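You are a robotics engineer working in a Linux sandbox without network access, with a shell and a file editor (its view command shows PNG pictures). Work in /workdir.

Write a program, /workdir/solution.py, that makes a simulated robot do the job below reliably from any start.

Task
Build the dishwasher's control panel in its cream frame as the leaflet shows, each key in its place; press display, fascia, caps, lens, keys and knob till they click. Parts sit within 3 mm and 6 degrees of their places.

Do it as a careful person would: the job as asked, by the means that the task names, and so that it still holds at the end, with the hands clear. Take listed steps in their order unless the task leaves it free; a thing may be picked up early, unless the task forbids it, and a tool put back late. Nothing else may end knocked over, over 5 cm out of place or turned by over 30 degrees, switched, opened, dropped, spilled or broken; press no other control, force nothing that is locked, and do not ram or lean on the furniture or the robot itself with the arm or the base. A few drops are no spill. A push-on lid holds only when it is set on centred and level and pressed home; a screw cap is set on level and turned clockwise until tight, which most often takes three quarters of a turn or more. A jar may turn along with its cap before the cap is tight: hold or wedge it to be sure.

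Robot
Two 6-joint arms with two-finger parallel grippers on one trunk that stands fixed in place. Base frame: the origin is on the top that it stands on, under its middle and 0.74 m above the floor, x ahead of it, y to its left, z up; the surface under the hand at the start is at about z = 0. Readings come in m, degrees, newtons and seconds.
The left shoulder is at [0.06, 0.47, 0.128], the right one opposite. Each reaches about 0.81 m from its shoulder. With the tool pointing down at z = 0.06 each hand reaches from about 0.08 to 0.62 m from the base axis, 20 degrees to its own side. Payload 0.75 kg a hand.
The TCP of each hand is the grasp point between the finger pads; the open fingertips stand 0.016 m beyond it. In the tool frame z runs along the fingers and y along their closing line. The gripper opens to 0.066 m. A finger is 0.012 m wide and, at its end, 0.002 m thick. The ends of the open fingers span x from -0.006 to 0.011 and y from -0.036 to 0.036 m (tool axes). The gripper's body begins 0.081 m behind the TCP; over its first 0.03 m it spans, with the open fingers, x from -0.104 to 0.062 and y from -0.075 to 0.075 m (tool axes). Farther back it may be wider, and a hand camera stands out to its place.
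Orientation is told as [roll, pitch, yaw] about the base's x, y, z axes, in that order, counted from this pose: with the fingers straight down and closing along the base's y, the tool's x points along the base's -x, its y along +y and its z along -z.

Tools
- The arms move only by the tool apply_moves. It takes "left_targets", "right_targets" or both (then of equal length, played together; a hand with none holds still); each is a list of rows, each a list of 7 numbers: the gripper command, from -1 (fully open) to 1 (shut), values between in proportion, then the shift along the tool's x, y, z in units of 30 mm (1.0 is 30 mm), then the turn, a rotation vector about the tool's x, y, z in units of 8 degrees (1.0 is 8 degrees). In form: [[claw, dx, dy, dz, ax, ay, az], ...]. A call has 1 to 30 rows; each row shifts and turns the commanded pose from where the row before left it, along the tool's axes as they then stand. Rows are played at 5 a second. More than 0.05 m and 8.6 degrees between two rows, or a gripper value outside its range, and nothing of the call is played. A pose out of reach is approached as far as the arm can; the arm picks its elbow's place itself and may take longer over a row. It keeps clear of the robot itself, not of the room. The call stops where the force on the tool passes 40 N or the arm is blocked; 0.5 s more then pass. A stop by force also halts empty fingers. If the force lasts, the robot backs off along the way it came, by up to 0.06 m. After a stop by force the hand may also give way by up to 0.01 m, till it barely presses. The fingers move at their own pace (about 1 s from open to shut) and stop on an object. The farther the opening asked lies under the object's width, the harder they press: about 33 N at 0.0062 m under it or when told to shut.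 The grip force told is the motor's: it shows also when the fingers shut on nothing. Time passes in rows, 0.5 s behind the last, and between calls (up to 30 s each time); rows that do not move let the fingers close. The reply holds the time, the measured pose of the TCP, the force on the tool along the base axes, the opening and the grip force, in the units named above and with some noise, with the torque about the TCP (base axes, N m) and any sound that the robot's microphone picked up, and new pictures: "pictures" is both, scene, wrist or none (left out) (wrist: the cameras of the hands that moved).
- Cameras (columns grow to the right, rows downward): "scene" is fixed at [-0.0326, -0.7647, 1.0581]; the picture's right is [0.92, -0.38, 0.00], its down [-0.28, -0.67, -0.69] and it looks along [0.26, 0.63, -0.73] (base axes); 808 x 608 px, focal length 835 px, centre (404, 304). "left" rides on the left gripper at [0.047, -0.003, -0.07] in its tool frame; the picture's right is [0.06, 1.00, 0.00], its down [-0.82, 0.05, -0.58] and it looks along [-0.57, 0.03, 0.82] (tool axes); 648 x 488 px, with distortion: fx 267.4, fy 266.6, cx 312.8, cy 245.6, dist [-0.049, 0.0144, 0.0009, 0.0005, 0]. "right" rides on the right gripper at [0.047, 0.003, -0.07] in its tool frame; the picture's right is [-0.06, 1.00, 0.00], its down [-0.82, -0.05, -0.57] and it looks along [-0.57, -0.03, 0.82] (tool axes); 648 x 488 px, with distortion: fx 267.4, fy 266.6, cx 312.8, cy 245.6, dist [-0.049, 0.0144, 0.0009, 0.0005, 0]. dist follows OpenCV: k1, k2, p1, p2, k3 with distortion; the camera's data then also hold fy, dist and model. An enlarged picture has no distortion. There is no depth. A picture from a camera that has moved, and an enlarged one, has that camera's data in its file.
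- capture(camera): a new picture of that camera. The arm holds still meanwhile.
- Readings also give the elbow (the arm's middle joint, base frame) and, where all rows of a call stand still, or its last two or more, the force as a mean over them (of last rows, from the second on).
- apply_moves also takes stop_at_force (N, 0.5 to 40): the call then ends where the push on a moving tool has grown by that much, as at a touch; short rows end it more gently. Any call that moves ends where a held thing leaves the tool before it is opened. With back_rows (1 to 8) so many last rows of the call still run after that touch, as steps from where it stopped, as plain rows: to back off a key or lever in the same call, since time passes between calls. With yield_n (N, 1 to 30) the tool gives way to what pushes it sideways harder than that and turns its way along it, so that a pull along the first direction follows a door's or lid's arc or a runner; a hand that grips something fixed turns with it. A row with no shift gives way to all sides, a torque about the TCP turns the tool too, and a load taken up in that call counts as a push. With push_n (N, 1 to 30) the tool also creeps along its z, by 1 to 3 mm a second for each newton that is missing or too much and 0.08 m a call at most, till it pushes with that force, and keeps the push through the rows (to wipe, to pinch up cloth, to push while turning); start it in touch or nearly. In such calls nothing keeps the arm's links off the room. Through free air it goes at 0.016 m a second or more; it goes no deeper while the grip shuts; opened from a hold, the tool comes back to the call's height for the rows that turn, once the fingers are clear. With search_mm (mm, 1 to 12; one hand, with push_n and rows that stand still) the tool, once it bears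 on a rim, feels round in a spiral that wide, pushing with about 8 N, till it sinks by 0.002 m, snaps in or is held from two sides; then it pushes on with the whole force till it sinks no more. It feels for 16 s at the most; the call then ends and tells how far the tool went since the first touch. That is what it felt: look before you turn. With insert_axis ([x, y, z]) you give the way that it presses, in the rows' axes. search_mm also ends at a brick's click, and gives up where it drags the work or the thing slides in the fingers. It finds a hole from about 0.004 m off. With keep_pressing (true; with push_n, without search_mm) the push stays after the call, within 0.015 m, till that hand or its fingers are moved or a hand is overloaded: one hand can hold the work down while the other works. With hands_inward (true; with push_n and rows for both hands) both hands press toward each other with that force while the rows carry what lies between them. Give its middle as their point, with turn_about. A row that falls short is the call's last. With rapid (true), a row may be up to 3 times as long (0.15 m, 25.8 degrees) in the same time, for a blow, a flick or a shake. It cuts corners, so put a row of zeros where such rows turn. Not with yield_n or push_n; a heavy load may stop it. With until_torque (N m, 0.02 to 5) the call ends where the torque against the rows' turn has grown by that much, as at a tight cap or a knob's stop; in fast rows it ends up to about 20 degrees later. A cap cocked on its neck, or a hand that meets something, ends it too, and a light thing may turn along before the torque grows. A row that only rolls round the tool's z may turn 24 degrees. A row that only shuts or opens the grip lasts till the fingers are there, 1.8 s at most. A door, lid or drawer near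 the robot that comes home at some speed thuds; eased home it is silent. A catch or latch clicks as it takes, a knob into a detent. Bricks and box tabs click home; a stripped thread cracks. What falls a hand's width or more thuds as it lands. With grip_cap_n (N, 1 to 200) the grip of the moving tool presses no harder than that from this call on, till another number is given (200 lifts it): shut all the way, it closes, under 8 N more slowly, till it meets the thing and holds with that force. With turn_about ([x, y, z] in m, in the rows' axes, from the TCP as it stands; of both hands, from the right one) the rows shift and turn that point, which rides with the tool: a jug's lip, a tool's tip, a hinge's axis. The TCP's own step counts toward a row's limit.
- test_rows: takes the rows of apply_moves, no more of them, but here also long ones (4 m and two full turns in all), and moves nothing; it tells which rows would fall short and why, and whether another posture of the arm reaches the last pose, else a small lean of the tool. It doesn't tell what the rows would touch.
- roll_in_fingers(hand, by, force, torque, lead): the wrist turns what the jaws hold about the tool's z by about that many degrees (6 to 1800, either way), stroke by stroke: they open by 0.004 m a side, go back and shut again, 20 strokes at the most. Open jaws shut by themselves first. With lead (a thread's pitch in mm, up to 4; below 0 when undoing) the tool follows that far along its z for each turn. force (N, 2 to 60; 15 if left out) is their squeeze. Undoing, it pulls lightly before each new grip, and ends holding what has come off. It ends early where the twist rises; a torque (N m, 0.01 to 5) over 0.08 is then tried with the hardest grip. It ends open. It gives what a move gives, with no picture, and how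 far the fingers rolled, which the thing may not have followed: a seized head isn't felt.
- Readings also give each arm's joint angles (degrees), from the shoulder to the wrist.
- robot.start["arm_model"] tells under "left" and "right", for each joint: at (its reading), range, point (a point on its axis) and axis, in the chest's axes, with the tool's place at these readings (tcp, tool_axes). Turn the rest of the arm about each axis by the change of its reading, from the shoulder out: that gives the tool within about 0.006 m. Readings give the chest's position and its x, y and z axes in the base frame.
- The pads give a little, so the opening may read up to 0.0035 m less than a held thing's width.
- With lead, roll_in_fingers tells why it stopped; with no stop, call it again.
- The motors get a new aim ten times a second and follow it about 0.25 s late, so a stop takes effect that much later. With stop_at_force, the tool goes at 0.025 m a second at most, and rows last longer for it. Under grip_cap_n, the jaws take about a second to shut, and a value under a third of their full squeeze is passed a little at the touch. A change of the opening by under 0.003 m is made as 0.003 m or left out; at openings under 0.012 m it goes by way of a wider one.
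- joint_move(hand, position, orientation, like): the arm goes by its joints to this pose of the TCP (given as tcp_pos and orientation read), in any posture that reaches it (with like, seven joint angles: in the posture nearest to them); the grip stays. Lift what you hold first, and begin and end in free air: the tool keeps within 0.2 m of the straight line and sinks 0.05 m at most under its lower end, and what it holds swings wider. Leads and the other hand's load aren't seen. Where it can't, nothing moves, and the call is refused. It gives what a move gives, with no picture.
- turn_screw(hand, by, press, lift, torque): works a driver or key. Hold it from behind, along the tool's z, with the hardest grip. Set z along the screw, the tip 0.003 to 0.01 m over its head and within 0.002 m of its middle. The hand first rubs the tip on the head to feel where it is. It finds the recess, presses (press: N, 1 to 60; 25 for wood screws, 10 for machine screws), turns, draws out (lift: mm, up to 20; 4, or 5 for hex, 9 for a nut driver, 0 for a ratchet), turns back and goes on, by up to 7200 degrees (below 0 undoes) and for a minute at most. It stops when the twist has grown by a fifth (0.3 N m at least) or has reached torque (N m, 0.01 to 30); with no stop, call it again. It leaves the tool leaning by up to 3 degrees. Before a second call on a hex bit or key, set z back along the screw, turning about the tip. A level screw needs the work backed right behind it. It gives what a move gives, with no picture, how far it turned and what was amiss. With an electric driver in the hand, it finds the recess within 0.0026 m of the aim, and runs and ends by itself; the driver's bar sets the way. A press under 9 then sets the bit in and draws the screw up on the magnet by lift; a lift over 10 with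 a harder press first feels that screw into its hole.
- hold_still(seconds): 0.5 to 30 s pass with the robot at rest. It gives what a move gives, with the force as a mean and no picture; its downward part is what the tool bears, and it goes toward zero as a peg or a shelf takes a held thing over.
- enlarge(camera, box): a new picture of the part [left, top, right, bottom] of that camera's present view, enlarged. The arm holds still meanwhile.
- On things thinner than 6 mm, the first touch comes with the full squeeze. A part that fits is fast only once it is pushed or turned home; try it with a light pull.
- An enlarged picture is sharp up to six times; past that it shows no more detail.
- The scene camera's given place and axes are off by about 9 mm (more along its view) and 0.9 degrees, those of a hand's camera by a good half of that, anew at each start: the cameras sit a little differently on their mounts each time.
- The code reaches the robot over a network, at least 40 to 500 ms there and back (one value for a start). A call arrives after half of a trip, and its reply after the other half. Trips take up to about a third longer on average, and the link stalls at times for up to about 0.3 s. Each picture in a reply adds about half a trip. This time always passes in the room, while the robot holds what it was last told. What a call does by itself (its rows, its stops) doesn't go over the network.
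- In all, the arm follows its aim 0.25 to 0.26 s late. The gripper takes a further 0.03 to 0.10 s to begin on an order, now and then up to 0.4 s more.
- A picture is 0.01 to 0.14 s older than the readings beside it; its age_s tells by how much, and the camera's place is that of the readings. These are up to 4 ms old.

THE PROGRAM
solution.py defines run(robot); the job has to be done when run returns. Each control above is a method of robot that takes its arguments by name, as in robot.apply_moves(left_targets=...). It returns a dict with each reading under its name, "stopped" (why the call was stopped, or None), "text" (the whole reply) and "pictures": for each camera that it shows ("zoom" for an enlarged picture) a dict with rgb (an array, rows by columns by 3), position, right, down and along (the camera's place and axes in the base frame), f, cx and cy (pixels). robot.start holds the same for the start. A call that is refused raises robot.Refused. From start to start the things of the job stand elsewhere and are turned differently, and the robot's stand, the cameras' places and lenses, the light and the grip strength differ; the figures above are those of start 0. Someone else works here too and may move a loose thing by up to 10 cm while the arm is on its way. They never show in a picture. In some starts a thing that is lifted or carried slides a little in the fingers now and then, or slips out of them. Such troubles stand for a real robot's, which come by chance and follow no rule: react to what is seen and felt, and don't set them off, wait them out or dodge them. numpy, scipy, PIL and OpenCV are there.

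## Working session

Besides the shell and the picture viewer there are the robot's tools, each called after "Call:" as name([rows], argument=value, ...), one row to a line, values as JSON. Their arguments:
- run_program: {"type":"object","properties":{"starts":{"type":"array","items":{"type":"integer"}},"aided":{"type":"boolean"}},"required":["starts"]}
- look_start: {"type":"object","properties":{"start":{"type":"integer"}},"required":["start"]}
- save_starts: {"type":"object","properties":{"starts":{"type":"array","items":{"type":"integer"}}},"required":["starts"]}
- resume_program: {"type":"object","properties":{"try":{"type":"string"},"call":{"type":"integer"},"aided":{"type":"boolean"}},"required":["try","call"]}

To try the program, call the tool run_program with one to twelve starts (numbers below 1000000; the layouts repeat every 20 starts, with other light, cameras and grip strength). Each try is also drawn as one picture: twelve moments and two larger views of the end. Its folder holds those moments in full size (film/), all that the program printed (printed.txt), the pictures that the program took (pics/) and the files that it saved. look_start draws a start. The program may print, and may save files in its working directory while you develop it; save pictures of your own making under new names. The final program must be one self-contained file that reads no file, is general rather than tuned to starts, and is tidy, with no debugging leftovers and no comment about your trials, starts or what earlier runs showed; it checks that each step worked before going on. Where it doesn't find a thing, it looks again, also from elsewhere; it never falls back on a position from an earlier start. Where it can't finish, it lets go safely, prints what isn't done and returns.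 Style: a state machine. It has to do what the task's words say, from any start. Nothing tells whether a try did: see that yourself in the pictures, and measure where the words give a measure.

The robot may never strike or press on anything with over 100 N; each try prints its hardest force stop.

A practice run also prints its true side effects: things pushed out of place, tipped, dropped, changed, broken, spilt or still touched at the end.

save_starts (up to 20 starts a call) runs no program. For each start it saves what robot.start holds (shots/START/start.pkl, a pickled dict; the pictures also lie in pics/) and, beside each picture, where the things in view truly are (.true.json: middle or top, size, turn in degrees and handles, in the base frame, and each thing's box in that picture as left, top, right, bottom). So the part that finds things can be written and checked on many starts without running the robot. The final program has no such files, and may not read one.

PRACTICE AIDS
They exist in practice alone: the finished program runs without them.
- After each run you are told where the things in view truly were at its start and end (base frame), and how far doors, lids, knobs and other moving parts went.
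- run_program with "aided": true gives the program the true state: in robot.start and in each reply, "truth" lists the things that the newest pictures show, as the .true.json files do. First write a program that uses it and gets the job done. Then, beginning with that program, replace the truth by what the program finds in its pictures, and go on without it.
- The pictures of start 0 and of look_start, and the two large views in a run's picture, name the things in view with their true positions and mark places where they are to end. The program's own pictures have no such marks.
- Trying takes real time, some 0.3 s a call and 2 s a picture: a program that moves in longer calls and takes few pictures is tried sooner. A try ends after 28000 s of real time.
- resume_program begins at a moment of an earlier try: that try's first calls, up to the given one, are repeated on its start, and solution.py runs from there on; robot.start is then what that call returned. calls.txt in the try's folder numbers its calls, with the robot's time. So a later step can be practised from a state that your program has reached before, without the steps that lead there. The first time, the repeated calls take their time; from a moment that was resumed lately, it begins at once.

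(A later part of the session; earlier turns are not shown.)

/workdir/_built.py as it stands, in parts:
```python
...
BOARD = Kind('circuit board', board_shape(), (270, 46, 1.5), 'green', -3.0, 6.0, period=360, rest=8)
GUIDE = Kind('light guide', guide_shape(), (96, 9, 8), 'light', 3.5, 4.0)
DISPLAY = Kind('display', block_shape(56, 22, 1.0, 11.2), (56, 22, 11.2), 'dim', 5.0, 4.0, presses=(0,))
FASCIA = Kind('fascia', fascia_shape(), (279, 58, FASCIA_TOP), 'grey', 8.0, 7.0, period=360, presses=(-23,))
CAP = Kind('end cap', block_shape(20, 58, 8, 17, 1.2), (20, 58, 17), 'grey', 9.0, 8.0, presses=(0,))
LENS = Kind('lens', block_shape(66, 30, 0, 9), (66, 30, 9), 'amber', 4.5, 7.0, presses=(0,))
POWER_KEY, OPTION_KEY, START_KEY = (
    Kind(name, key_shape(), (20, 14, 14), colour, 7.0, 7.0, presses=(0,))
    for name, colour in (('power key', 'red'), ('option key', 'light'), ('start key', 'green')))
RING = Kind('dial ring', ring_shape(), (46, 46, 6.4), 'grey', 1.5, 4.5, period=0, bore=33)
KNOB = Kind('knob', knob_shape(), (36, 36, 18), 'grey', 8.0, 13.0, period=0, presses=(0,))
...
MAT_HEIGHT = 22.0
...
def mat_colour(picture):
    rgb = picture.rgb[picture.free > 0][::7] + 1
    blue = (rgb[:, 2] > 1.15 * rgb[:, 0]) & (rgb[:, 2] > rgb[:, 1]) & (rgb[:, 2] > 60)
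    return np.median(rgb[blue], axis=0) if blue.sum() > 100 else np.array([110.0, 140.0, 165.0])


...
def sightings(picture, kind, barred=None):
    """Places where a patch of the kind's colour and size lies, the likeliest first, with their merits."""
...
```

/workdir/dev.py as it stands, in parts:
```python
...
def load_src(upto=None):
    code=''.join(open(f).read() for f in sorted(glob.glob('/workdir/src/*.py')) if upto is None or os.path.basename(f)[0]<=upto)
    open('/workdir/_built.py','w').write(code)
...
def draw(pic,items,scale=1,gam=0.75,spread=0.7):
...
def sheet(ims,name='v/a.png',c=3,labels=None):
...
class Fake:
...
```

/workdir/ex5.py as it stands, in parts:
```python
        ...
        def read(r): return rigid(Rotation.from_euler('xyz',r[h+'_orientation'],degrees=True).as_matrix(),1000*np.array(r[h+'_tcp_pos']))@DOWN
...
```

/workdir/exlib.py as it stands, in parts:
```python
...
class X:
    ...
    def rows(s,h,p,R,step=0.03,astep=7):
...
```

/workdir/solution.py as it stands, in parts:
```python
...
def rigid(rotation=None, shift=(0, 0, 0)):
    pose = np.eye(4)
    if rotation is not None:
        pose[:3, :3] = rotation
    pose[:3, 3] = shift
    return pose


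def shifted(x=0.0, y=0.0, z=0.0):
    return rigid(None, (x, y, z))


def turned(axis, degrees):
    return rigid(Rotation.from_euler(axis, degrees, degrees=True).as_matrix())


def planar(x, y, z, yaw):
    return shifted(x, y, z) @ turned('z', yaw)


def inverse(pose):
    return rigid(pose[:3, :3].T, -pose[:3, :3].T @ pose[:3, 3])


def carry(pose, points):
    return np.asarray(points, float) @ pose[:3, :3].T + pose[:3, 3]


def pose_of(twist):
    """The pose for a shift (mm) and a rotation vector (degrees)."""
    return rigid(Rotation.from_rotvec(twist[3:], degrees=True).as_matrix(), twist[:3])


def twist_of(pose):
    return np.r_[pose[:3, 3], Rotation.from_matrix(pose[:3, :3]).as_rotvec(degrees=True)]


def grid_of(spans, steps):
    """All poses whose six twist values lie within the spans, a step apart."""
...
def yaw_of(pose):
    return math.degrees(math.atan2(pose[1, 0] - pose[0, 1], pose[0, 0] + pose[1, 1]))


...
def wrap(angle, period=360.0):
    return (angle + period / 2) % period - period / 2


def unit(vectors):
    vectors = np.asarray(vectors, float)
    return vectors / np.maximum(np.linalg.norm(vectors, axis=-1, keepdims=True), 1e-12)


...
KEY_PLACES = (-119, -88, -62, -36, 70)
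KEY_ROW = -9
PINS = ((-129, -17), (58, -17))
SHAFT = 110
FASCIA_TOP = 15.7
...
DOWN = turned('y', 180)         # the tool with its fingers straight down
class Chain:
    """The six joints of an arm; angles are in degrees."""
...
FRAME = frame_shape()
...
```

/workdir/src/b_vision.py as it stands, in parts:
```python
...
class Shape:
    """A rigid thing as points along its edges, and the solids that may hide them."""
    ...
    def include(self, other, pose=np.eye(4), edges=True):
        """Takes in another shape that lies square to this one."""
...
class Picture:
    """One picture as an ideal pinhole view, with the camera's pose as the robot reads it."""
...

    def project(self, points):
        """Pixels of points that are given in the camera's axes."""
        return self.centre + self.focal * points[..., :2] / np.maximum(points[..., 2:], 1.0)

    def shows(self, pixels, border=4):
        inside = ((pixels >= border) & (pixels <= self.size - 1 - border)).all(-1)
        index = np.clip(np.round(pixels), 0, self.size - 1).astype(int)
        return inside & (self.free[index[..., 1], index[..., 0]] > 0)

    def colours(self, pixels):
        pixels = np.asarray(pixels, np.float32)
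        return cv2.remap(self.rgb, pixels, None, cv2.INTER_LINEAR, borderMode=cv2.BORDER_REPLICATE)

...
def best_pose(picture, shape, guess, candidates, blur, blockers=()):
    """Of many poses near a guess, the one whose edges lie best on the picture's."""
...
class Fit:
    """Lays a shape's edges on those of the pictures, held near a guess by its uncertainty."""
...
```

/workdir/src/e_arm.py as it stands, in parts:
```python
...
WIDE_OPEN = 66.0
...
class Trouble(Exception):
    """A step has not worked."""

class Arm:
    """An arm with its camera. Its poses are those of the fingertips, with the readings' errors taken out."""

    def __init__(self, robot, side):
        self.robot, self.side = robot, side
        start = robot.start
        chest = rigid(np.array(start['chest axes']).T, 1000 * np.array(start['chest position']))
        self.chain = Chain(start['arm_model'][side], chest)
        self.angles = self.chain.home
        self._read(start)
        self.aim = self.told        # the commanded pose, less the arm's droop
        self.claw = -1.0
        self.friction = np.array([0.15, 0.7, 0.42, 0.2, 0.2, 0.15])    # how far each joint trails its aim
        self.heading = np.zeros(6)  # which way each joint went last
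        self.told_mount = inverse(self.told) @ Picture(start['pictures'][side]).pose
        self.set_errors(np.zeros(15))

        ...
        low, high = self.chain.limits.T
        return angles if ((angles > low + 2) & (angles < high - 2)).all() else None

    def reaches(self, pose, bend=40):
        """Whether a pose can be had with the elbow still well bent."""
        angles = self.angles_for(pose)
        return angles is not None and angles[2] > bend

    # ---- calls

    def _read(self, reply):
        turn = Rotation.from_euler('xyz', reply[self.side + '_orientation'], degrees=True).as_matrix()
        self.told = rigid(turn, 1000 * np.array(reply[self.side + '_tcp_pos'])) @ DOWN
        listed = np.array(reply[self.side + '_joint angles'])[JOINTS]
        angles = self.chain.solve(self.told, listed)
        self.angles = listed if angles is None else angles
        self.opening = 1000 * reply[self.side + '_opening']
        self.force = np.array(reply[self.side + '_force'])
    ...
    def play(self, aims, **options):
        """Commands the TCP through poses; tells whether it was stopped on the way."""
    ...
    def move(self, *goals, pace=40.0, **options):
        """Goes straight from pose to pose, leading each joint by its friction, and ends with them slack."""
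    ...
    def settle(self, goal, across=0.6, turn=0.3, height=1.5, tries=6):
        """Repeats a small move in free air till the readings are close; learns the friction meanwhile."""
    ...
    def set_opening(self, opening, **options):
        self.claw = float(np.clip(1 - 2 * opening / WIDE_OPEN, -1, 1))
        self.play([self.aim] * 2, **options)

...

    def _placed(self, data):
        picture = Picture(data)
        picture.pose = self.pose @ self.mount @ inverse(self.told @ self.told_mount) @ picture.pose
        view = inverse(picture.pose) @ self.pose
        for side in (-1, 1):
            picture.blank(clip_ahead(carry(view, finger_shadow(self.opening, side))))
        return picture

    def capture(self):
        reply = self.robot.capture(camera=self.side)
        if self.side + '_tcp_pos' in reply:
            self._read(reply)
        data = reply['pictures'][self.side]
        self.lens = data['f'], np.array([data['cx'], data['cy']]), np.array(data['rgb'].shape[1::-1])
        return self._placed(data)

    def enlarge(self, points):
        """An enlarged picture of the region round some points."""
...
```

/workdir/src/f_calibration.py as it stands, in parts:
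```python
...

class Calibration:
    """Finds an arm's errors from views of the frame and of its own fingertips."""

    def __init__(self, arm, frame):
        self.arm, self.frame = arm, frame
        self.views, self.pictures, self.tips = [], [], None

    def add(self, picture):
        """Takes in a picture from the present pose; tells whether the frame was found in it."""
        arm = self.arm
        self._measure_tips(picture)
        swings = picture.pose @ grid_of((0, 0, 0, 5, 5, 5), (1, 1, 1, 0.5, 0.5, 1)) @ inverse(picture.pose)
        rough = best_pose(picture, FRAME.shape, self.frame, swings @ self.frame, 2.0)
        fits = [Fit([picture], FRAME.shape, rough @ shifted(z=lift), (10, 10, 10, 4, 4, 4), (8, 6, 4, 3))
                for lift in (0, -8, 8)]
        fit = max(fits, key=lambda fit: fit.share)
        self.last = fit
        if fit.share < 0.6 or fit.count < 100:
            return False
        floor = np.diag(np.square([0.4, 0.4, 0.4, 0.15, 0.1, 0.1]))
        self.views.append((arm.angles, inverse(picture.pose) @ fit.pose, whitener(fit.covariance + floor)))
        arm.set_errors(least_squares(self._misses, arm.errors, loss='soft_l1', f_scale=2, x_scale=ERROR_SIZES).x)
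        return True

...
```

```bash
cd /workdir && cat > src/h_job.py <<'E'


# ---------------------------------------------------------------- the job


@dataclass(frozen=True, eq=False)
class Step:
    name: str
    kind: Kind
    seat: np.ndarray    # in the frame's axes


FASCIA_SEAT = 15.3
FACE = FASCIA_SEAT + FASCIA_TOP     # the height of the panel's face
STEPS = [Step('circuit board', BOARD, shifted(0, 0, 8)),
         Step('light guide', GUIDE, shifted(-75, 13, 9.5)),
         Step('display', DISPLAY, shifted(18, 2, 9.5)),
         Step('fascia', FASCIA, shifted(0, 0, FASCIA_SEAT)),
         Step('left end cap', CAP, shifted(-150, 0, 14)),
         Step('right end cap', CAP, shifted(150, 0, 14)),
         Step('lens', LENS, shifted(18, 2, FACE - 7))]
STEPS += [Step(f'{label} key', kind, shifted(x, KEY_ROW, FACE - 7)) for label, kind, x in zip(
    ('On/Off', 'Half', 'Dry', 'Delay', 'Start'), [POWER_KEY] + [OPTION_KEY] * 3 + [START_KEY], KEY_PLACES)]
STEPS += [Step('dial ring', RING, shifted(SHAFT, 0, FACE)),
          Step('knob', KNOB, shifted(SHAFT, 0, FACE + 5))]

TRAVEL = MAT_HEIGHT + 72    # the height at which empty fingertips clear everything


def hand(x, y, z, heading, lean=0.0):
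    """Fingertips that point down, leaning toward the heading; the camera is behind them."""
    return planar(x, y, z, heading) @ turned('y', -lean) @ DOWN


def at_height(pose, height):
    return shifted(z=height - pose[2, 3]) @ pose


def levelled(pose):
    return planar(*pose[:3, 3], yaw_of(pose))


def corners_of(kind, pose, margin):
    length, width, height = kind.face
    signs = np.array(list(itertools.product((-1, 1), (-1, 1), (0, 1))))
    return carry(pose, signs * (length / 2 + margin, width / 2 + margin, height))


class Job:
    """The state machine: each state is a method that returns the name of the next."""

    def __init__(self, robot):
        self.robot = robot
        self.arms = [Arm(robot, 'left'), Arm(robot, 'right')]
        self.arm = self.arms[0]
        self.todo = list(STEPS)
        self.frame = None       # its pose, as last seen by the working arm
        self.built = Shape().include(FRAME.shape)
        self.lookouts = []
        self.lying = None       # the pose of the part on the mat
        self.held = None        # its pose in the fingers
        self.troubles = 0

    def run(self):
        state = 'survey'
        while state != 'end':
            try:
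                state = getattr(self, state)()
            except Trouble as trouble:
                print(f'{self.todo[0].name if self.todo else "parking"}: {trouble}')
                state = 'end'

    @property
    def kind(self):
        return self.todo[0].kind

    @property
    def seat(self):
        return self.frame @ self.todo[0].seat

    # ---- getting about

    def side_of(self, arm):
        """-1 or 1: at which end of the frame an arm stands."""
        return np.sign(carry(inverse(self.frame), arm.shoulder)[0])

    def park(self, arm):
        x, y, _ = arm.shoulder
        self.travel(arm, hand(x + 240, y, 200, 0))

    def use(self, arm):
        if arm is not self.arm:
            self.park(self.arm)
            self.arm = arm

    @staticmethod
    def travel(arm, goal):
        """Takes an empty hand to a pose by a way that clears everything."""
        ends = [arm.pose, goal]
        arm.move(*[at_height(pose, TRAVEL) for pose in ends if pose[2, 3] < TRAVEL - 3], goal)

    # ---- the survey

    def survey(self):
        self.frame = self.find_frame()
        self.park(self.arms[1])
        for arm in self.arms[::-1]:
            self.calibrate(arm)
        return 'find'

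    def find_frame(self):
        for x, y in (None, None), (280, 100), (280, -100), (400, 100), (400, -100), (200, 250), (200, -250):
            for arm in self.arms:
                if x is None:
                    picture = arm.placed(self.robot.start['pictures'][arm.side])
                elif y * arm.shoulder[1] > 0:
                    self.use(arm)
                    self.travel(arm, arm.drawn_in(hand(x, y, 220, 0)))
                    picture = arm.capture()
                else:
                    continue
                for _, guess in sightings(picture, FRAME)[:2]:
                    fit = fit_frame(picture, guess)
                    if fit.share > 0.7 and fit.count > 400:
                        return at_height(levelled(by_its_pins(picture, fit.pose)), MAT_HEIGHT)
        raise Trouble('the frame is nowhere to be seen')

    def calibrate(self, arm):
        self.use(arm)
        calibration, side = Calibration(arm, self.frame), self.side_of(arm)
        inward = 90 + 90 * side
        views = [(60, 20, 140, 90, -8), (150, 10, 60, 90, -10), (90, 0, 90, inward, 0), (10, 0, 70, inward, 10),
                 (60, 0, 100, 90 - 80 * side, -10), (30, 20, 55, 90, 0), (110, 20, 120, 90, 0), (80, 0, 70, inward, 5)]
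        for along, across, height, heading, lean in views:
            self.travel(arm, arm.drawn_in(self.frame @ hand(side * along, across, height, heading, lean)))
            calibration.add(arm.capture())
            if len(calibration.views) == 6:
                break
        if len(calibration.views) < 4 or calibration.tips is None:
            raise Trouble(f'the {arm.side} camera cannot make out the frame and the fingers')
        self.look_round(arm)

    def look_round(self, arm, places=((280, 20), (280, 150))):
        self.use(arm)
        arm.claw = -1.0
        for along, across in places:
            self.travel(arm, arm.drawn_in(self.frame @ hand(self.side_of(arm) * along, across, 180, 90)))
            self.lookouts.append(arm.capture())

    def in_frame(self, points):
        return (np.abs(carry(inverse(self.frame), points)[..., :2]) < (178, 36)).all(-1)

    # ---- fetching a part

    def find(self):
        if not self.todo:
            return 'finish'
        seen = [pair for picture in self.lookouts for pair in sightings(picture, self.kind, self.in_frame)]
        best = max([merit for merit, _ in seen], default=0)
        if best < 0.6:
            raise Trouble('the part is not in sight')
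        good = [pose for merit, pose in seen if merit > best - 0.12]
        self.lying = self.facing_like_seat(min(good, key=lambda pose: np.linalg.norm((pose - self.seat)[:2, 3])))
        return 'approach'

    def facing_like_seat(self, pose):
        turn = wrap(yaw_of(pose) - yaw_of(self.seat), 180) if self.kind.period else 0
        return planar(*pose[:3, 3], yaw_of(self.seat) + turn)

    def grips(self, arm):
        """Ways to hold the part, in its axes, the most natural first."""
        inward = 90 + 90 * self.side_of(arm)
        return [hand(0, 0, self.kind.tips + 5 * math.sin(math.radians(abs(lean))), heading, lean)
                for heading, lean in ((inward, 0), (inward, 10), (inward, 20), (inward + 180, 0))]

    def choose_grip(self, *places):
        for rank in range(4):
            for arm in sorted(self.arms, key=lambda arm: np.linalg.norm(arm.shoulder - places[0][:3, 3])):
                grip = self.grips(arm)[rank]
                if all(arm.reaches(shifted(z=lift) @ place @ grip) for place in places for lift in (0, 45)):
                    return arm, grip
        return None, None

    def approach(self):
        kind = self.kind
        arm, self.grip = self.choose_grip(self.lying, self.seat)
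        self.relay = arm is None
        if self.relay:
            arm, self.grip = self.choose_grip(self.lying, self.middle_place())
        if arm is None:
            raise Trouble('the part is out of reach')
        self.use(arm)
        arm.claw = claw_for(kind.face[1] + 16)
        self.travel(arm, shifted(z=kind.face[2] - kind.tips + 22) @ self.lying @ self.grip)
        picture = arm.look(corners_of(kind, self.lying, 15))
        search = self.lying @ grid_of((8, 8, 0, 0, 0, 8 if kind.period else 0), (0.8, 0.8, 1, 1, 1, 1))
        rough = best_pose(picture, kind.shape, self.lying, search, picture.focal / 250)
        fit = Fit([picture], kind.shape, rough, (3, 3, 1.2, 0.4, 0.4, 3), picture.reaches(2.5))
        if fit.share < 0.5:
            raise Trouble('the part is not where it was seen')
        self.lying = fit.pose
        return 'grasp'

    def middle_place(self):
        middle = carry(inverse(self.frame), np.mean([arm.shoulder for arm in self.arms], axis=0))
        return self.frame @ shifted(middle[0], 68, 0)

    def grasp(self):
        arm, kind = self.arm, self.kind
        goal = levelled(self.lying) @ self.grip
        arm.settle(shifted(z=kind.face[2] - kind.tips + 6) @ goal, across=1.2, turn=1.0, height=3)
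        arm.move(goal, pace=8)
        arm.settle(goal, across=1.5, turn=1.0, height=1.0, tries=3)
        arm.set_opening(0)
        if not self.holds():
            raise Trouble('the fingers did not get hold of it')
        self.held = inverse(arm.pose) @ self.lying
        twist = twist_of(self.grip @ self.held)
        self.held = inverse(self.grip) @ pose_of(twist * (1, 0, 1, 1, 1, 0))
        self.forget(corners_of(kind, self.lying, 5))
        return 'hand_over' if self.relay else 'bring'

    def holds(self):
        return -4.5 < self.arm.opening - self.kind.face[1] < 2.5

    def forget(self, corners):
        """Paints a part that has been taken away out of the lookouts."""
        for picture in self.lookouts:
            ahead = carry(inverse(picture.pose), np.vstack([corners, corners + (0, 0, 40 * (self.kind is BOARD))]))
            if ahead[:, 2].min() > 20:
                outline = cv2.convexHull(picture.project(ahead).astype(np.int32))
                cv2.fillConvexPoly(picture.rgb, outline, mat_colour(picture).tolist())

    # ---- carrying it

    def clear_height(self, start, goal):
        """How high the part's foot must be carried between two places."""
        tops = np.vstack([self.built.rows[:, :3]] + [(x, y, top) for x, y, _, _, top in self.built.drums])
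        tops = carry(self.frame, tops)
        height = MAT_HEIGHT + 20
        for share in np.linspace(0, 1, 40):
            local = carry(inverse(rigid(goal[:3, :3], start[:3, 3] + share * (goal - start)[:3, 3])), tops)
            near = (np.abs(local[:, :2]) < np.array(self.kind.face[:2]) / 2 + (20, 25)).all(1)
            height = tops[near, 2].max(initial=height)
        return height + 8 - min(self.kind.tips, 0)

    def carry_to(self, place):
        start = levelled(self.arm.pose @ self.held)
        height = self.clear_height(start, place)
        self.arm.move(*[at_height(pose, height) @ inverse(self.held) for pose in (start, place)], pace=30)
        self.check_hold()

    def check_hold(self):
        if self.arm.opening < self.kind.face[1] - 4.5:
            self.held = None
            raise Trouble('it slipped out of the fingers')

    def hand_over(self):
        place = self.middle_place()
        self.carry_to(place)
        self.arm.move(shifted(z=-1.5) @ place @ inverse(self.held), pace=8)
        self.lying = self.arm.pose @ self.held
        self.lying = at_height(levelled(self.lying), MAT_HEIGHT)
        self.let_go()
        return 'approach'

    def let_go(self):
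        arm = self.arm
        arm.set_opening(self.kind.face[1] + 6)
        self.held = None
        arm.move(shifted(z=self.kind.face[2] - self.kind.tips + 14) @ arm.pose, pace=12)

    def bring(self):
        if self.kind is FASCIA:
            self.carry_to(self.seat @ shifted(y=55))
            self.measure()
        self.carry_to(self.seat)
        return 'align'

    def measure(self):
        """Sees anew where the part sits in the fingers and where the frame is."""
        arm, kind = self.arm, self.kind
        wide = arm.capture()
        self.check_hold()
        guess = arm.pose @ self.held
        close = wide if kind.face[0] > 100 else arm.enlarge(corners_of(kind, guess, 6))
        part = Fit([close], kind.shape, guess, (1.5, 0.5, 1.5, 1.5, 1.5, 1), close.reaches(2))
        self.held = inverse(arm.pose) @ part.pose
        frame = Fit([wide], self.built, self.frame, self.frame_doubt, wide.reaches(2.5), [(kind.shape, part.pose)])
        self.frame = frame.pose
        self.frame_doubt = frame.covariance + np.diag(np.square([0.4, 0.4, 0.4, 0.1, 0.1, 0.1]))
        return part, frame

    frame_doubt = np.diag(np.square([2, 2, 1.5, 0.4, 0.4, 0.5]))

    def over_seat(self, height):
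        return self.seat @ shifted(z=height) @ inverse(self.held)

    def align(self):
        arm, kind = self.arm, self.kind
        self.measure()
        arm.move(self.over_seat(kind.entry + 5), pace=10)
        self.measure()
        arm.settle(self.over_seat(kind.entry + 3.5), across=0.5, turn=math.degrees(0.8 / kind.face[0]) + 0.03, tries=8)
        return 'insert'

    def height_over_seat(self):
        return (inverse(self.seat) @ self.arm.pose @ self.held)[2, 3]

    def insert(self):
        arm = self.arm
        arm.move(self.over_seat(-3), pace=4)
        self.check_hold()
        if self.height_over_seat() > self.kind.entry - 1.5:
            raise Trouble('it did not go in')
        self.let_go()
        return 'press' if self.kind.presses else 'check'

    def press(self):
        arm, kind = self.arm, self.kind
        arm.claw = 1.0
        for along in kind.presses:
            spot = self.seat @ shifted(along, 0, kind.face[2]) @ at_height(self.grip, 0)
            arm.settle(shifted(z=12) @ spot, across=1.2, turn=2, height=3)
            arm.move(spot, pace=5)
            for force in (10, 20, 30):
                arm.play([arm.aim] * 8, push_n=force)
                if 'click' in arm.text:
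                    break
            arm.aim = arm.told
            arm.move(shifted(z=25) @ spot, pace=20)
        return 'check'

    def check(self):
        arm, step = self.arm, self.todo[0]
        arm.claw = -1.0
        arm.move(self.seat @ shifted(z=step.kind.face[2] + 30) @ at_height(self.grip, 0))
        picture = arm.capture()
        frame = Fit([picture], self.built, self.frame, Job.frame_doubt, picture.reaches(2.5), [(step.kind.shape, self.seat)])
        self.frame = frame.pose
        part = Fit([picture], step.kind.shape, self.seat, (0.7, 0.7, 3, 1, 1, 1), picture.reaches(3), [(self.built, self.frame)])
        self.built.include(step.kind.shape, step.seat)
        self.frame_doubt = Job.frame_doubt
        self.todo.pop(0)
        return 'find'

    def finish(self):
        self.park(self.arm)
        return 'end'


def run(robot):
    Job(robot).run()
E
python3 - <<'E'
s=open('/workdir/src/e_arm.py').read()
s=s.replace("_placed(","placed(")
s=s.replace('''        self.told_mount = inverse''','''        data = start['pictures'][side]
        self.lens = data['f'], np.array([data['cx'], data['cy']]), np.array(data['rgb'].shape[1::-1])
        self.slack = (np.zeros(6),)
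        self.shoulder = self.chain.points[1]
        self.told_mount = inverse''')
s=s.replace('''        data = reply['pictures'][self.side]
        self.lens = data['f'], np.array([data['cx'], data['cy']]), np.array(data['rgb'].shape[1::-1])
        return self.placed(data)
''','''        return self.placed(reply['pictures'][self.side])

    def look(self, points):
        return self.enlarge(points)
''')
s=s.replace("self.claw = float(np.clip(1 - 2 * opening / WIDE_OPEN, -1, 1))","self.claw = claw_for(opening)")
s=s.replace('''class Arm:''','''def claw_for(opening):
    return float(np.clip(1 - 2 * opening / WIDE_OPEN, -1, 1))


class Arm:''')
s=s.replace('''    # ---- calls
''','''    def drawn_in(self, pose):
        """A pose to look from, moved toward the shoulder till it is within reach."""
        for _ in range(40):
            if self.reaches(pose):
                break
            pose = shifted(*10 * unit((self.shoulder - pose[:3, 3])[:2])) @ pose
        return pose

    # ---- calls
''')
open('/workdir/src/e_arm.py','w').write(s)
s=open('/workdir/src/f_calibration.py').read()
a=s.index("        swings = picture.pose"); b=s.index("        self.last = fit")
s=s[:a]+"        fit = fit_frame(picture, self.frame)\n"+s[b+len("        self.last = fit\n"):]
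s=s.replace('''class Calibration:''','''def fit_frame(picture, guess):
    """Finds the frame in a picture whose camera may be several degrees off."""
    swings = picture.pose @ grid_of((0, 0, 0, 5, 5, 5), (1, 1, 1, 0.5, 0.5, 1)) @ inverse(picture.pose)
    rough = best_pose(picture, FRAME.shape, guess, swings @ guess, 2.0)
    fits = [Fit([picture], FRAME.shape, rough @ shifted(z=lift), (10, 10, 10, 4, 4, 4), (8, 6, 4, 3))
            for lift in (0, -8, 8)]
    return max(fits, key=lambda fit: fit.share)


def by_its_pins(picture, pose):
    """Of the frame's two like poses, the one in which the orange pins stand where they should."""
    def redness(pose):
        pixels = picture.project(carry(inverse(picture.pose) @ pose, [(x, y, 12) for x, y in PINS]))
        rgb = picture.colours(pixels[:, None] + np.array(list(itertools.product(range(-3, 4), repeat=2)))) + 8
        return ((rgb[..., 0] / rgb[..., 2]).max(1) * picture.shows(pixels)).max()
    return max((pose, pose @ turned('z', 180)), key=redness)


class Calibration:''')
open('/workdir/src/f_calibration.py','w').write(s)
s=open('/workdir/src/b_vision.py').read()
s=s.replace('''    def project(self, points):
        """Pixels of''','''    def reaches(self, doubt):
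        """Shrinking search widths (pixels) for edges that may be some millimetres off at the fingertips."""
        return [max(3, round(share * doubt * self.focal / 100)) for share in (1, 0.5, 0.25, 0.12)]

    def project(self, points):
        """Pixels of''')
open('/workdir/src/b_vision.py','w').write(s)
E
cat > dbg.py <<'E'

# ======================= development wrapper
import pickle, io, os, base64, time as _time
np.set_printoptions(precision=2,suppress=True,linewidth=200)
LOG=open('log.txt','w'); FITS=[]; NCALL=[0]; CLOCK=[0]; JOB=[None]; STATE=['']
def log(*a): print(f'[{NCALL[0]} {CLOCK[0]:.0f}s]',*a,file=LOG,flush=True)
class Spy:
    def __init__(s,r): s._r=r; s.start=r.start; s.Refused=r.Refused
    def __getattr__(s,n):
        def f(**k):
            NCALL[0]+=1; r=getattr(s._r,n)(**k); CLOCK[0]=r.get('clock',CLOCK[0])
            extra=[l for l in r['text'].split('\n') if l.strip() and not l.startswith(('left_','right_','clock','chest','picture'))]
            if n not in('capture','enlarge') and (extra or r.get('stopped')): log('   SAYS',extra,r.get('stopped'))
            return r
        return f
_fi=Fit.__init__
def _fit(s,pictures,shape,guess,doubt,reaches=(8,4,3),blockers=(),start=None):
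    _fi(s,pictures,shape,guess,doubt,reaches,blockers,start)
    if STATE[0]=='survey': return
    p=pictures[0]
    if not hasattr(p,'n'):
        p.n=NCALL[0]; cv2.imwrite(f'p{p.n:04d}.jpg',np.round(p.rgb).astype('uint8')[:,:,::-1],[cv2.IMWRITE_JPEG_QUALITY,97])
    J=JOB[0]; name='built' if shape is J.built else 'part'
    FITS.append(dict(n=p.n,state=STATE[0],step=len(STEPS)-len(J.todo),what=name,pic={k:(np.packbits(v) if k=='free' else v) for k,v in vars(p).items() if k!='rgb'},guess=guess,pose=s.pose,doubt=doubt,share=s.share,count=s.count,blockers=[b[1] for b in blockers],hand=J.arm.pose,frame=J.frame,opening=J.arm.opening))
    log(f'   fit {name} p{p.n} n={s.count} share={s.share:.2f} moved',twist_of(inverse(guess)@s.pose),'sd',np.sqrt(np.diag(s.covariance))[:3])
Fit.__init__=_fit
_play=Arm.play
def _pl(a,aims,**o):
    r=_play(a,aims,**o); J=JOB[0]
    if STATE[0] in VERBOSE and J.todo:
        t=twist_of(inverse(J.seat)@a.pose@(J.held if J.held is not None else inverse(at_height(J.grip,J.kind.face[2]))))
        log('   play',len(aims),o or '',t,'F',a.force,'open %.0f'%a.opening)
    return r
Arm.play=_pl
VERBOSE=('align','insert','press','seek')
def _dump(J):
    d={k:v for k,v in vars(J).items() if k not in('robot','lookouts','todo','built','arms','arm')}
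    d['arms']=[{k:(vars(v) if k=='chain' else v) for k,v in vars(a).items() if k!='robot'} for a in J.arms]
    d['arm']=J.arms.index(J.arm); d['done']=len(STEPS)-len(J.todo); d['call']=NCALL[0]
    d['lookouts']=[{**vars(p),'rgb':cv2.imencode('.jpg',np.round(p.rgb).astype('uint8'))[1],'free':cv2.imencode('.png',p.free)[1]} for p in J.lookouts]
    return pickle.dumps(d)
def _load(robot,b):
    d=pickle.loads(b); J=Job.__new__(Job); done=d.pop('done'); NCALL[0]=d.pop('call'); J.__dict__.update(d); J.robot=robot; J.arms=[]; J.lookouts=[]
    for ad in d['arms']:
        a=Arm.__new__(Arm); a.__dict__.update(ad); a.robot=robot; a.chain=Chain.__new__(Chain); a.chain.__dict__.update(ad['chain']); J.arms.append(a)
    for pd in d['lookouts']:
        p=Picture.__new__(Picture); p.__dict__.update(pd); p.rgb=cv2.imdecode(pd['rgb'],1).astype('float32'); p.free=cv2.imdecode(pd['free'],0); J.lookouts.append(p)
    J.arm=J.arms[d['arm']]; J.todo=STEPS[done:]; J.built=Shape().include(FRAME.shape)
    for st in STEPS[:done]: J.built.include(st.kind.shape,st.seat)
    return J
def _wrap(name):
    f=getattr(Job,name)
    def g(J):
        STATE[0]=name
        if name in('find','press','align'): open(f's{NCALL[0]:04d}_{name}.pkl','wb').write(_dump(J))
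        log(name.upper(),J.todo[0].name if J.todo else '',J.arm.side)
        if name=='find' and len(STEPS)-len(J.todo)>=UPTO: return 'finish'
        try: return f(J)
        except Trouble as t: log('TROUBLE',t); raise
    setattr(Job,name,g)
for _n in STATES: _wrap(_n)
def run(robot):
    robot=Spy(robot)
    if RESUME: J=_load(robot,base64.b64decode(RESUME)); first=J.survey; J.survey=lambda:FIRST
    else: J=Job(robot)
    JOB[0]=J
    try: J.run()
    finally:
        pickle.dump(FITS,open('fits.pkl','wb')); log('friction',[a.friction for a in J.arms])
E
cat > mk.py <<'E'
import sys,glob,base64,re
# mk.py [upto] [statefile]   |   mk.py final
code=''.join(open(f).read() for f in sorted(glob.glob('/workdir/src/*.py')))
a=sys.argv[1:]
if a[:1]!=['final']:
    states=sorted(set(re.findall(r"'(\w+)'",' '.join(l for l in code[code.index('class Job'):].split('\n') if re.search(r"return '|state = '|else '",l))))&set(re.findall(r'    def (\w+)\(self\)',code)))
    code+=f"\nSTATES={states}\nUPTO={int(a[0]) if a else 99}\n"
    code+="RESUME=%r\nFIRST=%r\n"%((base64.b64encode(open(a[1],'rb').read()).decode(),a[1][:-4].split('_')[-1]) if len(a)>1 else ('',''))
    code+=open('/workdir/dbg.py').read(); print(states)
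open('/workdir/solution.py','w').write(code)
E
python3 mk.py 14; python3 - <<'E'
from dev import *
for n in range(20):
    J=Job(Fake(n))
    try: print(n,twist_of(J.find_frame()),end='; ')
    except Exception as e: print(n,repr(e))
E
```

```text
['align', 'approach', 'bring', 'check', 'find', 'finish', 'grasp', 'hand_over', 'insert', 'press', 'survey']
0 [277.61  95.38  22.    -0.    -0.   -92.17]; 1 [281.18  47.75  22.    -0.    -0.   -93.43]; 2 [281.58 -33.68  22.    -0.    -0.   -90.05]; 3 [268.11  40.3   22.    -0.    -0.   -94.45]; 4 [275.62  46.23  22.    -0.    -0.   -91.21]; 5 [282.02  88.71  22.     0.     0.   -89.14]; 6 AttributeError("'Fake' object has no attribute 'apply_moves'")
7 [292.06  81.12  22.     0.     0.   -88.24]; 8 [288.53  82.06  22.     0.     0.   -87.71]; 9 [266.95  23.04  22.     0.     0.    88.02]; 10 [276.15 -17.09  22.    -0.    -0.   -92.5 ]; 11 [294.86  -0.43  22.    -0.    -0.   -90.92]; 12 [264.27  32.98  22.     0.     0.   -87.55]; 13 [274.81  28.02  22.    -0.    -0.   -96.22]; 14 [265.92  33.95  22.     0.     0.   -89.68]; 15 [281.92   1.84  22.     0.     0.   -88.88]; 16 [285.96  19.84  22.     0.     0.   -88.83]; 17 [280.93  50.75  22.    -0.    -0.   -93.06]; 18 [281.48  38.97  22.     0.     0.   -89.68]; 19 [267.81  23.23  22.    -0.    -0.   -92.12]; 
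```

```bash
cd /workdir && python3 - <<'E'
s=open('/workdir/src/f_calibration.py').read()
a=s.index("def by_its_pins"); b=s.index("class Calibration")
s=s[:a]+'''def pins_shown(picture, pose):
    """How orange the picture is where the frame's pins would stand."""
    pixels = picture.project(carry(inverse(picture.pose) @ pose, [(x, y, 12) for x, y in PINS]))
    rgb = picture.colours(pixels[:, None] + np.array(list(itertools.product(range(-2, 3), repeat=2)))) + 8
    return float(((rgb[..., 0] > 2 * rgb[..., 2]).mean(1) * picture.shows(pixels)).sum())


'''+s[b:]
s=s.replace("self.views, self.pictures, self.tips = [], [], None","self.views, self.pictures, self.tips = [], [], None\n        self.pins = 0.0     # above zero if the frame faces the way it was taken to")
s=s.replace("        floor = np.diag","        self.pins += pins_shown(picture, fit.pose) - pins_shown(picture, fit.pose @ turned('z', 180))\n        floor = np.diag")
open('/workdir/src/f_calibration.py','w').write(s)
s=open('/workdir/src/h_job.py').read()
s=s.replace('''        self.frame = self.find_frame()
        self.park(self.arms[1])
        for arm in self.arms[::-1]:
            self.calibrate(arm)
''','''        self.site = self.find_frame()
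        self.park(self.arms[1])
        pins = sum(self.calibrate(arm) for arm in self.arms[::-1])
        self.frame = self.site @ turned('z', 0 if pins >= 0 else 180)
''')
s=s.replace("return at_height(levelled(by_its_pins(picture, fit.pose)), MAT_HEIGHT)","return planar(*fit.pose[:2, 3], MAT_HEIGHT, wrap(yaw_of(fit.pose) + 90, 180) - 90)")
s=s.replace("Calibration(arm, self.frame)","Calibration(arm, self.site)").replace("arm.drawn_in(self.frame @","arm.drawn_in(self.site @")
s=s.replace("        self.look_round(arm)\n","        self.look_round(arm)\n        return calibration.pins\n")
s=s.replace("return np.sign(carry(inverse(self.frame), arm.shoulder)[0])","return np.sign(carry(inverse(self.site), arm.shoulder)[0])")
s=s.replace("        inward = 90 + 90 * self.side_of(arm)\n        return [","        inward = 180 * (carry(inverse(self.frame), arm.shoulder)[0] > 0)\n        return [")
s=s.replace('''carry(inverse(self.frame), np.mean([arm.shoulder for arm in self.arms], axis=0))
        return self.frame @ shifted(middle[0], 68, 0)''','''carry(inverse(self.site), np.mean([arm.shoulder for arm in self.arms], axis=0))
        return self.facing_like_seat(self.site @ shifted(middle[0], 68, 0))''')
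s=s.replace("        self.frame = None       #","        self.site = None        # where the frame was first seen, with y away from the robot\n        self.frame = None       #")
open('/workdir/src/h_job.py','w').write(s)
E
python3 mk.py 14
```

```text
['align', 'approach', 'bring', 'check', 'find', 'finish', 'grasp', 'hand_over', 'insert', 'press', 'survey']
```

Call:
run_program(starts=[0,1])

```text
start 0: the program ran to its end; ended at 91 s after 41 calls; force stops 0; side effects: none; picture: runs/011_start0/film.png
truly, at the start (base frame, m): circuit board middle [0.408, 0.305, 0.05], turned -90.0 degrees; light guide middle [0.323, 0.43, 0.028], turned -90.0 degrees; dial ring middle [0.485, -0.115, 0.025], turned -90.0 degrees; display module middle [0.323, 0.32, 0.028], turned -90.0 degrees; panel fascia middle [0.408, -0.135, 0.032], turned -90.0 degrees; end cap middle [0.408, 0.48, 0.031], turned -90.0 degrees; end cap middle [0.408, -0.31, 0.031], turned -90.0 degrees; display lens middle [0.481, 0.385, 0.027], turned -90.0 degrees; power key middle [0.323, -0.27, 0.029], turned -90.0 degrees; option key middle [0.323, -0.12, 0.029], turned -90.0 degrees; option key middle [0.323, -0.22, 0.029], turned -90.0 degrees; option key middle [0.323, -0.32, 0.029], turned -90.0 degrees; start key middle [0.323, -0.17, 0.029], turned -90.0 degrees; programme knob middle [0.485, -0.205, 0.031], turned -90.0 degrees; panel frame middle [0.278, 0.085, 0.033], turned -90.0 degrees; panel kit board middle [0.363, 0.085, 0.016], turned -90.0 degrees
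truly, at the end (base frame, m): circuit board middle [0.345, 0.198, 0.048], turned -90.0 degrees; light guide middle [0.323, 0.43, 0.028], turned -90.0 degrees; dial ring middle [0.485, -0.115, 0.025], turned -90.0 degrees; display module middle [0.322, 0.32, 0.028], turned -90.0 degrees; panel fascia middle [0.408, -0.135, 0.032], turned -90.0 degrees; end cap middle [0.408, 0.48, 0.031], turned -90.0 degrees; end cap middle [0.408, -0.31, 0.031], turned -90.0 degrees; display lens middle [0.481, 0.385, 0.027], turned -90.0 degrees; power key middle [0.323, -0.27, 0.029], turned -90.0 degrees; option key middle [0.323, -0.12, 0.029], turned -90.0 degrees; option key middle [0.323, -0.22, 0.029], turned -90.0 degrees; option key middle [0.323, -0.32, 0.029], turned -90.0 degrees; start key middle [0.323, -0.17, 0.029], turned -90.0 degrees; programme knob middle [0.485, -0.205, 0.031], turned -90.0 degrees; panel frame middle [0.278, 0.085, 0.033], turned -90.0 degrees; panel kit board middle [0.363, 0.085, 0.016], turned -90.0 degrees
circuit board: it slipped out of the fingers

start 1: the program ran to its end; ended at 102 s after 53 calls; force stops 1, the hardest at 51 N; side effects: cp pcb is still touched; cp frame is still touched; picture: runs/011_start1/film.png
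truly, at the start (base frame, m): circuit board middle [0.408, 0.255, 0.05], turned -90.0 degrees; light guide middle [0.323, 0.38, 0.028], turned -90.0 degrees; dial ring middle [0.485, -0.165, 0.025], turned -90.0 degrees; display module middle [0.323, 0.27, 0.028], turned -90.0 degrees; panel fascia middle [0.408, -0.185, 0.032], turned -90.0 degrees; end cap middle [0.408, 0.43, 0.031], turned -90.0 degrees; end cap middle [0.408, -0.36, 0.031], turned -90.0 degrees; display lens middle [0.481, 0.335, 0.027], turned -90.0 degrees; power key middle [0.323, -0.32, 0.029], turned -90.0 degrees; option key middle [0.323, -0.17, 0.029], turned -90.0 degrees; option key middle [0.323, -0.27, 0.029], turned -90.0 degrees; option key middle [0.323, -0.37, 0.029], turned -90.0 degrees; start key middle [0.323, -0.22, 0.029], turned -90.0 degrees; programme knob middle [0.485, -0.255, 0.031], turned -90.0 degrees; panel frame middle [0.278, 0.035, 0.033], turned -90.0 degrees; panel kit board middle [0.363, 0.035, 0.016], turned -90.0 degrees
truly, at the end (base frame, m): circuit board middle [0.28, 0.028, 0.057], turned -89.0 degrees; dial ring middle [0.485, -0.165, 0.025], turned -90.0 degrees; display module middle [0.323, 0.27, 0.028], turned -90.0 degrees; panel fascia middle [0.408, -0.185, 0.032], turned -90.0 degrees; end cap middle [0.408, 0.43, 0.031], turned -90.0 degrees; end cap middle [0.408, -0.36, 0.031], turned -90.0 degrees; display lens middle [0.481, 0.335, 0.027], turned -90.0 degrees; power key middle [0.323, -0.32, 0.029], turned -90.0 degrees; option key middle [0.323, -0.17, 0.029], turned -90.0 degrees; option key middle [0.323, -0.27, 0.029], turned -90.0 degrees; option key middle [0.323, -0.37, 0.029], turned -90.0 degrees; start key middle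 [0.323, -0.22, 0.029], turned -90.0 degrees; programme knob middle [0.485, -0.255, 0.031], turned -90.0 degrees; panel frame middle [0.278, 0.035, 0.033], turned -90.0 degrees; panel kit board middle [0.363, 0.035, 0.016], turned -90.0 degrees; panel leaflet middle [0.643, 0.024, 0.133], turned -91.0 degrees
circuit board: it did not go in
```

```bash
cd /workdir; cut -c1-190 runs/011_start0/log.txt
```

```text
[0 0s] SURVEY circuit board left
[1 5s]    SAYS ["right joints allow a turn about the tool's z of: [170.0, -170.0]"] None
[2 8s]    SAYS ["left joints allow a turn about the tool's z of: [170.0, -170.0]"] None
[3 11s]    SAYS ["right joints allow a turn about the tool's z of: [110.0, -240.0]"] None
[5 14s]    SAYS ["right joints allow a turn about the tool's z of: [120.0, -220.0]"] None
[7 20s]    SAYS ["right joints allow a turn about the tool's z of: [200.0, -140.0]"] None
[9 22s]    SAYS ["right joints allow a turn about the tool's z of: [200.0, -150.0]"] None
[11 29s]    SAYS ["right joints allow a turn about the tool's z of: [30.0, -310.0]"] None
[13 34s]    SAYS ["right joints allow a turn about the tool's z of: [110.0, -230.0]"] None
[15 37s]    SAYS ["right joints allow a turn about the tool's z of: [120.0, -220.0]"] None
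[17 40s]    SAYS ["right joints allow a turn about the tool's z of: [140.0, -200.0]"] None
[19 43s]    SAYS ["right joints allow a turn about the tool's z of: [180.0, -160.0]"] None
[20 46s]    SAYS ["left joints allow a turn about the tool's z of: [220.0, -120.0]"] None
[22 49s]    SAYS ["left joints allow a turn about the tool's z of: [210.0, -140.0]"] None
[24 54s]    SAYS ["left joints allow a turn about the tool's z of: [130.0, -210.0]"] None
[26 56s]    SAYS ["left joints allow a turn about the tool's z of: [130.0, -210.0]"] None
[28 63s]    SAYS ["left joints allow a turn about the tool's z of: [300.0, -50.0]"] None
[30 67s]    SAYS ["left joints allow a turn about the tool's z of: [220.0, -120.0]"] None
[32 71s]    SAYS ["left joints allow a turn about the tool's z of: [190.0, -150.0]"] None
[34 74s]    SAYS ["left joints allow a turn about the tool's z of: [180.0, -160.0]"] None
[35 74s] FIND circuit board left
[35 74s] APPROACH circuit board left
[36 82s]    SAYS ["left joints allow a turn about the tool's z of: [110.0, -240.0]"] None
[37 82s]    fit part p37 n=677 share=0.99 moved [-0.68 -0.4   1.93  0.63  0.03 -0.05] sd [0.07 0.03 0.14]
[37 82s] GRASP circuit board left
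[38 84s]    SAYS ["left joints allow a turn about the tool's z of: [110.0, -240.0]"] None
[39 86s]    SAYS ["left joints allow a turn about the tool's z of: [110.0, -240.0]"] None
[40 88s]    SAYS ["left joints allow a turn about the tool's z of: [110.0, -240.0]"] None
[40 88s] BRING circuit board left
[41 91s]    SAYS ["left joints allow a turn about the tool's z of: [130.0, -210.0]", 'stopped in row 9 (left hand): the held thing left the tool; the commanded pose is now the measured one']
[41 91s] TROUBLE it slipped out of the fingers
[41 91s] friction [array([0.14, 0.7 , 0.42, 0.2 , 0.2 , 0.15]), array([0.15, 0.7 , 0.42, 0.2 , 0.2 , 0.15])]
```

```bash
cd /workdir; sed -i "s/not l.startswith(('left_','right_',/not l.startswith(('left joints','right joints','left_','right_',/" dbg.py; grep -v "joints allow a turn about the tool's z of: [^\"]*\"\] None" runs/011_start1/log.txt | cut -c1-260; ls runs/011_start1 runs/011_start1/film
```

```text
[0 0s] SURVEY circuit board left
[35 70s] FIND circuit board left
[35 70s] APPROACH circuit board left
[37 79s]    fit part p37 n=708 share=0.98 moved [-0.26 -0.06  0.06  0.31 -0.15 -0.39] sd [0.08 0.03 0.13]
[37 79s] GRASP circuit board left
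[40 84s] BRING circuit board left
[41 88s] ALIGN circuit board left
[42 88s]    fit part p42 n=623 share=0.49 moved [-0.66 -0.22  1.24 -0.65  0.4  -0.48] sd [0.11 0.05 0.2 ]
[42 88s]    fit built p42 n=184 share=0.99 moved [ 6.49  0.2  -3.96 -0.05 -0.36  0.03] sd [0.91 0.13 0.34]
[43 89s]    play 5  [ 0.05  1.57 16.28  0.17 -0.18 -0.19] F [ 2.  -3.   7.4] open 45
[44 89s]    fit part p44 n=617 share=0.70 moved [-1.   -0.86  1.49  2.53  0.26  0.31] sd [0.08 0.03 0.11]
[44 89s]    fit built p44 n=253 share=0.75 moved [ 0.57 -0.12  0.24 -0.    0.16  0.06] sd [0.5  0.09 0.13]
[45 91s]    play 4  [ 1.22  0.79 13.44  0.31 -0.68  0.12] F [ 1.1 -1.8  7.6] open 45
[46 92s]    play 4  [ 1.45  0.88 13.32  0.42 -0.29  0.1 ] F [-0.5  0.4  9.7] open 45
[47 94s]    play 4  [ 1.45  0.91 13.04  0.3  -0.88  0.03] F [ 1.1 -1.4 13.2] open 45
[48 95s]    play 4  [ 1.36  0.96 13.03  0.22 -0.28  0.1 ] F [ 0.6 -3.5 16.1] open 45
[49 97s]    play 4  [ 1.71  0.87 12.95  0.12 -0.58  0.01] F [-0.4 -0.7 15.2] open 45
[50 98s]    play 4  [ 1.47  0.79 12.92  0.42 -0.39  0.11] F [ 0.4 -0.5 18.7] open 45
[51 100s]    play 4  [ 1.2   0.65 12.86  0.02 -0.47  0.01] F [ 0.3  1.5 20. ] open 45
[52 101s]    play 4  [ 0.9   0.85 12.46  0.02 -0.47  0.01] F [-0.8  1.1 25.1] open 45
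[52 101s] INSERT circuit board left
[53 102s]    SAYS ["left joints allow a turn about the tool's z of: [140.0, -200.0]", 'stops so far: 1, the hardest at 51 N', 'stopped in row 4 (left hand): the force on the tool passed its limit at 51 N (the readings are from after the stop); the commanded po
[53 102s]    play 7  [ 0.97  0.61 11.12  0.51 -0.49  0.22] F [-0.2  0.5  1.6] open 45
[53 102s] TROUBLE it did not go in
[53 102s] friction [array([0.14, 0.7 , 0.4 , 0.15, 0.18, 0.12]), array([0.15, 0.7 , 0.42, 0.2 , 0.2 , 0.15])]
runs/011_start1:
calls.txt
film
film.png
fits.pkl
log.txt
p0037.jpg
p0042.jpg
p0044.jpg
pics
printed.txt
s0035_find.pkl
s0041_align.pkl
solution.py

runs/011_start1/film:
00_0s.png
01_7s.png
02_21s.png
03_28s.png
04_36s.png
05_44s.png
06_60s.png
07_68s.png
08_79s.png
09_88s.png
10_100s.png
11_102s.png
```

View /workdir/runs/011_start1/film.png

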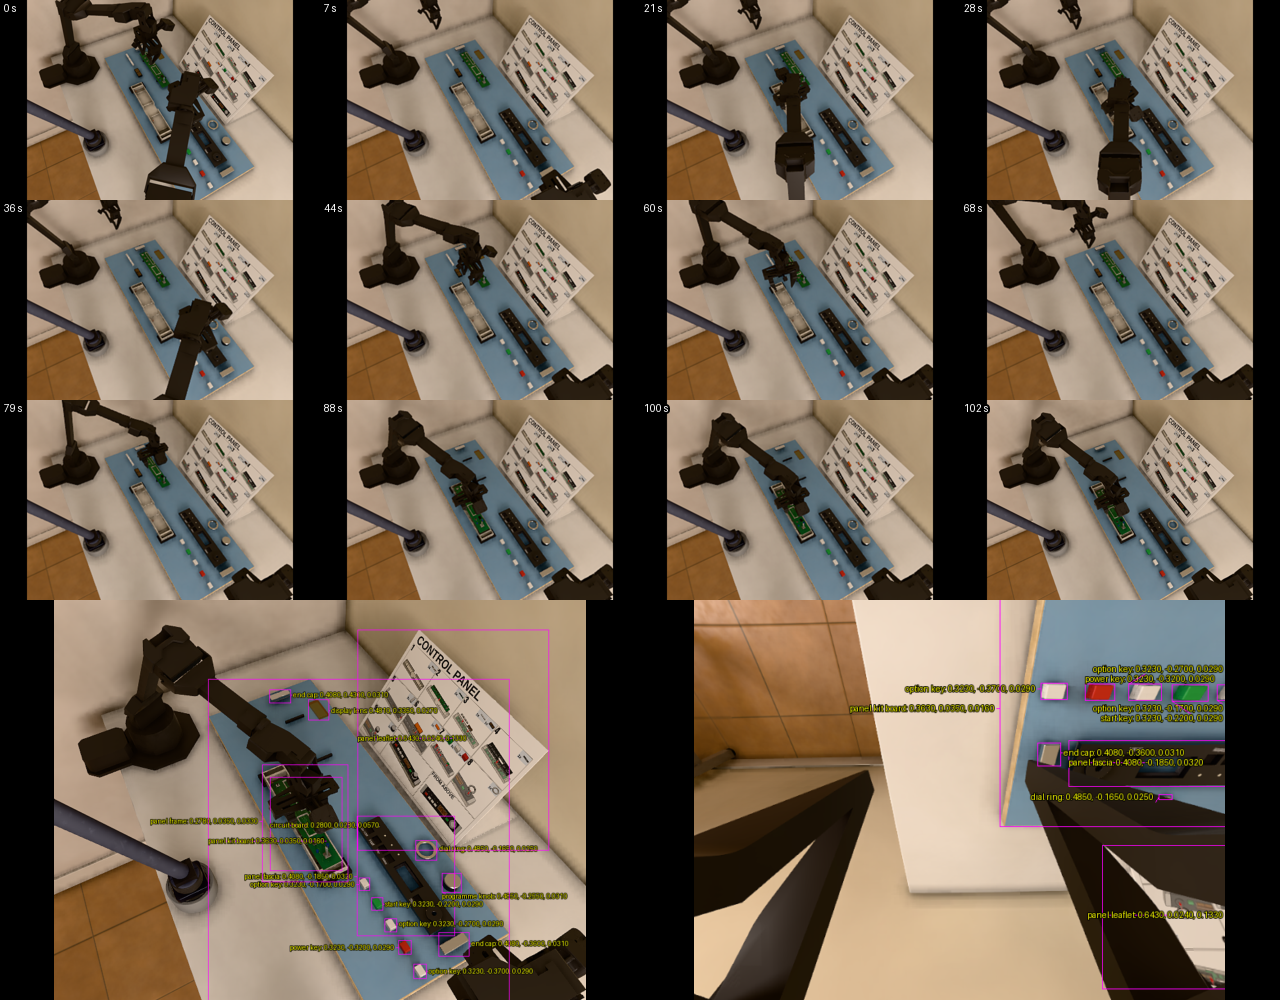

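```bash
cd /workdir; cat > vf.py <<'E'
from dev import *
def load(run):
    run=sorted(glob.glob(f'/workdir/runs/{run}*'))[0]; F=pickle.load(open(run+'/fits.pkl','rb'))
    for f in F: f['run']=run
    return F
def pic(f):
    p=Picture.__new__(Picture);p.__dict__.update(f['pic']);p.rgb=cv2.imread(f"{f['run']}/p{f['n']:04d}.jpg")[:,:,::-1].astype('float32')
    p.free=np.unpackbits(f['pic']['free']).reshape(p.rgb.shape[:2]);return p
def built(k):
    b=Shape().include(FRAME.shape)
    for st in STEPS[:k]: b.include(st.kind.shape,st.seat)
    return b
def item(f,which='pose'):
    k=f['step'];part=STEPS[min(k,13)].kind.shape
    return (part,f[which],[(built(k),b) for b in f['blockers']]) if f['what']=='part' else (built(k),f[which],[(part,b) for b in f['blockers']])
if __name__=='__main__':
    ims=[];lab=[]
    for a in sys.argv[1:]:
        if '_' in a: F=load(a); continue
        raw=a.endswith('r'); n=int(a.rstrip('rg')); fs=[f for f in F if f['n']==n]
        last={f['what']:f for f in fs}.values()
        ims.append(draw(pic(fs[0]),[] if raw else [item(f,'guess' if a.endswith('g') else 'pose') for f in last]));lab.append(f"{a} {fs[0]['state']}")
    sheet(ims,labels=lab,c=2 if len(ims)==4 else 3)
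E
python3 vf.py 011_start1 37 42 44
```

```text
(no output)
```

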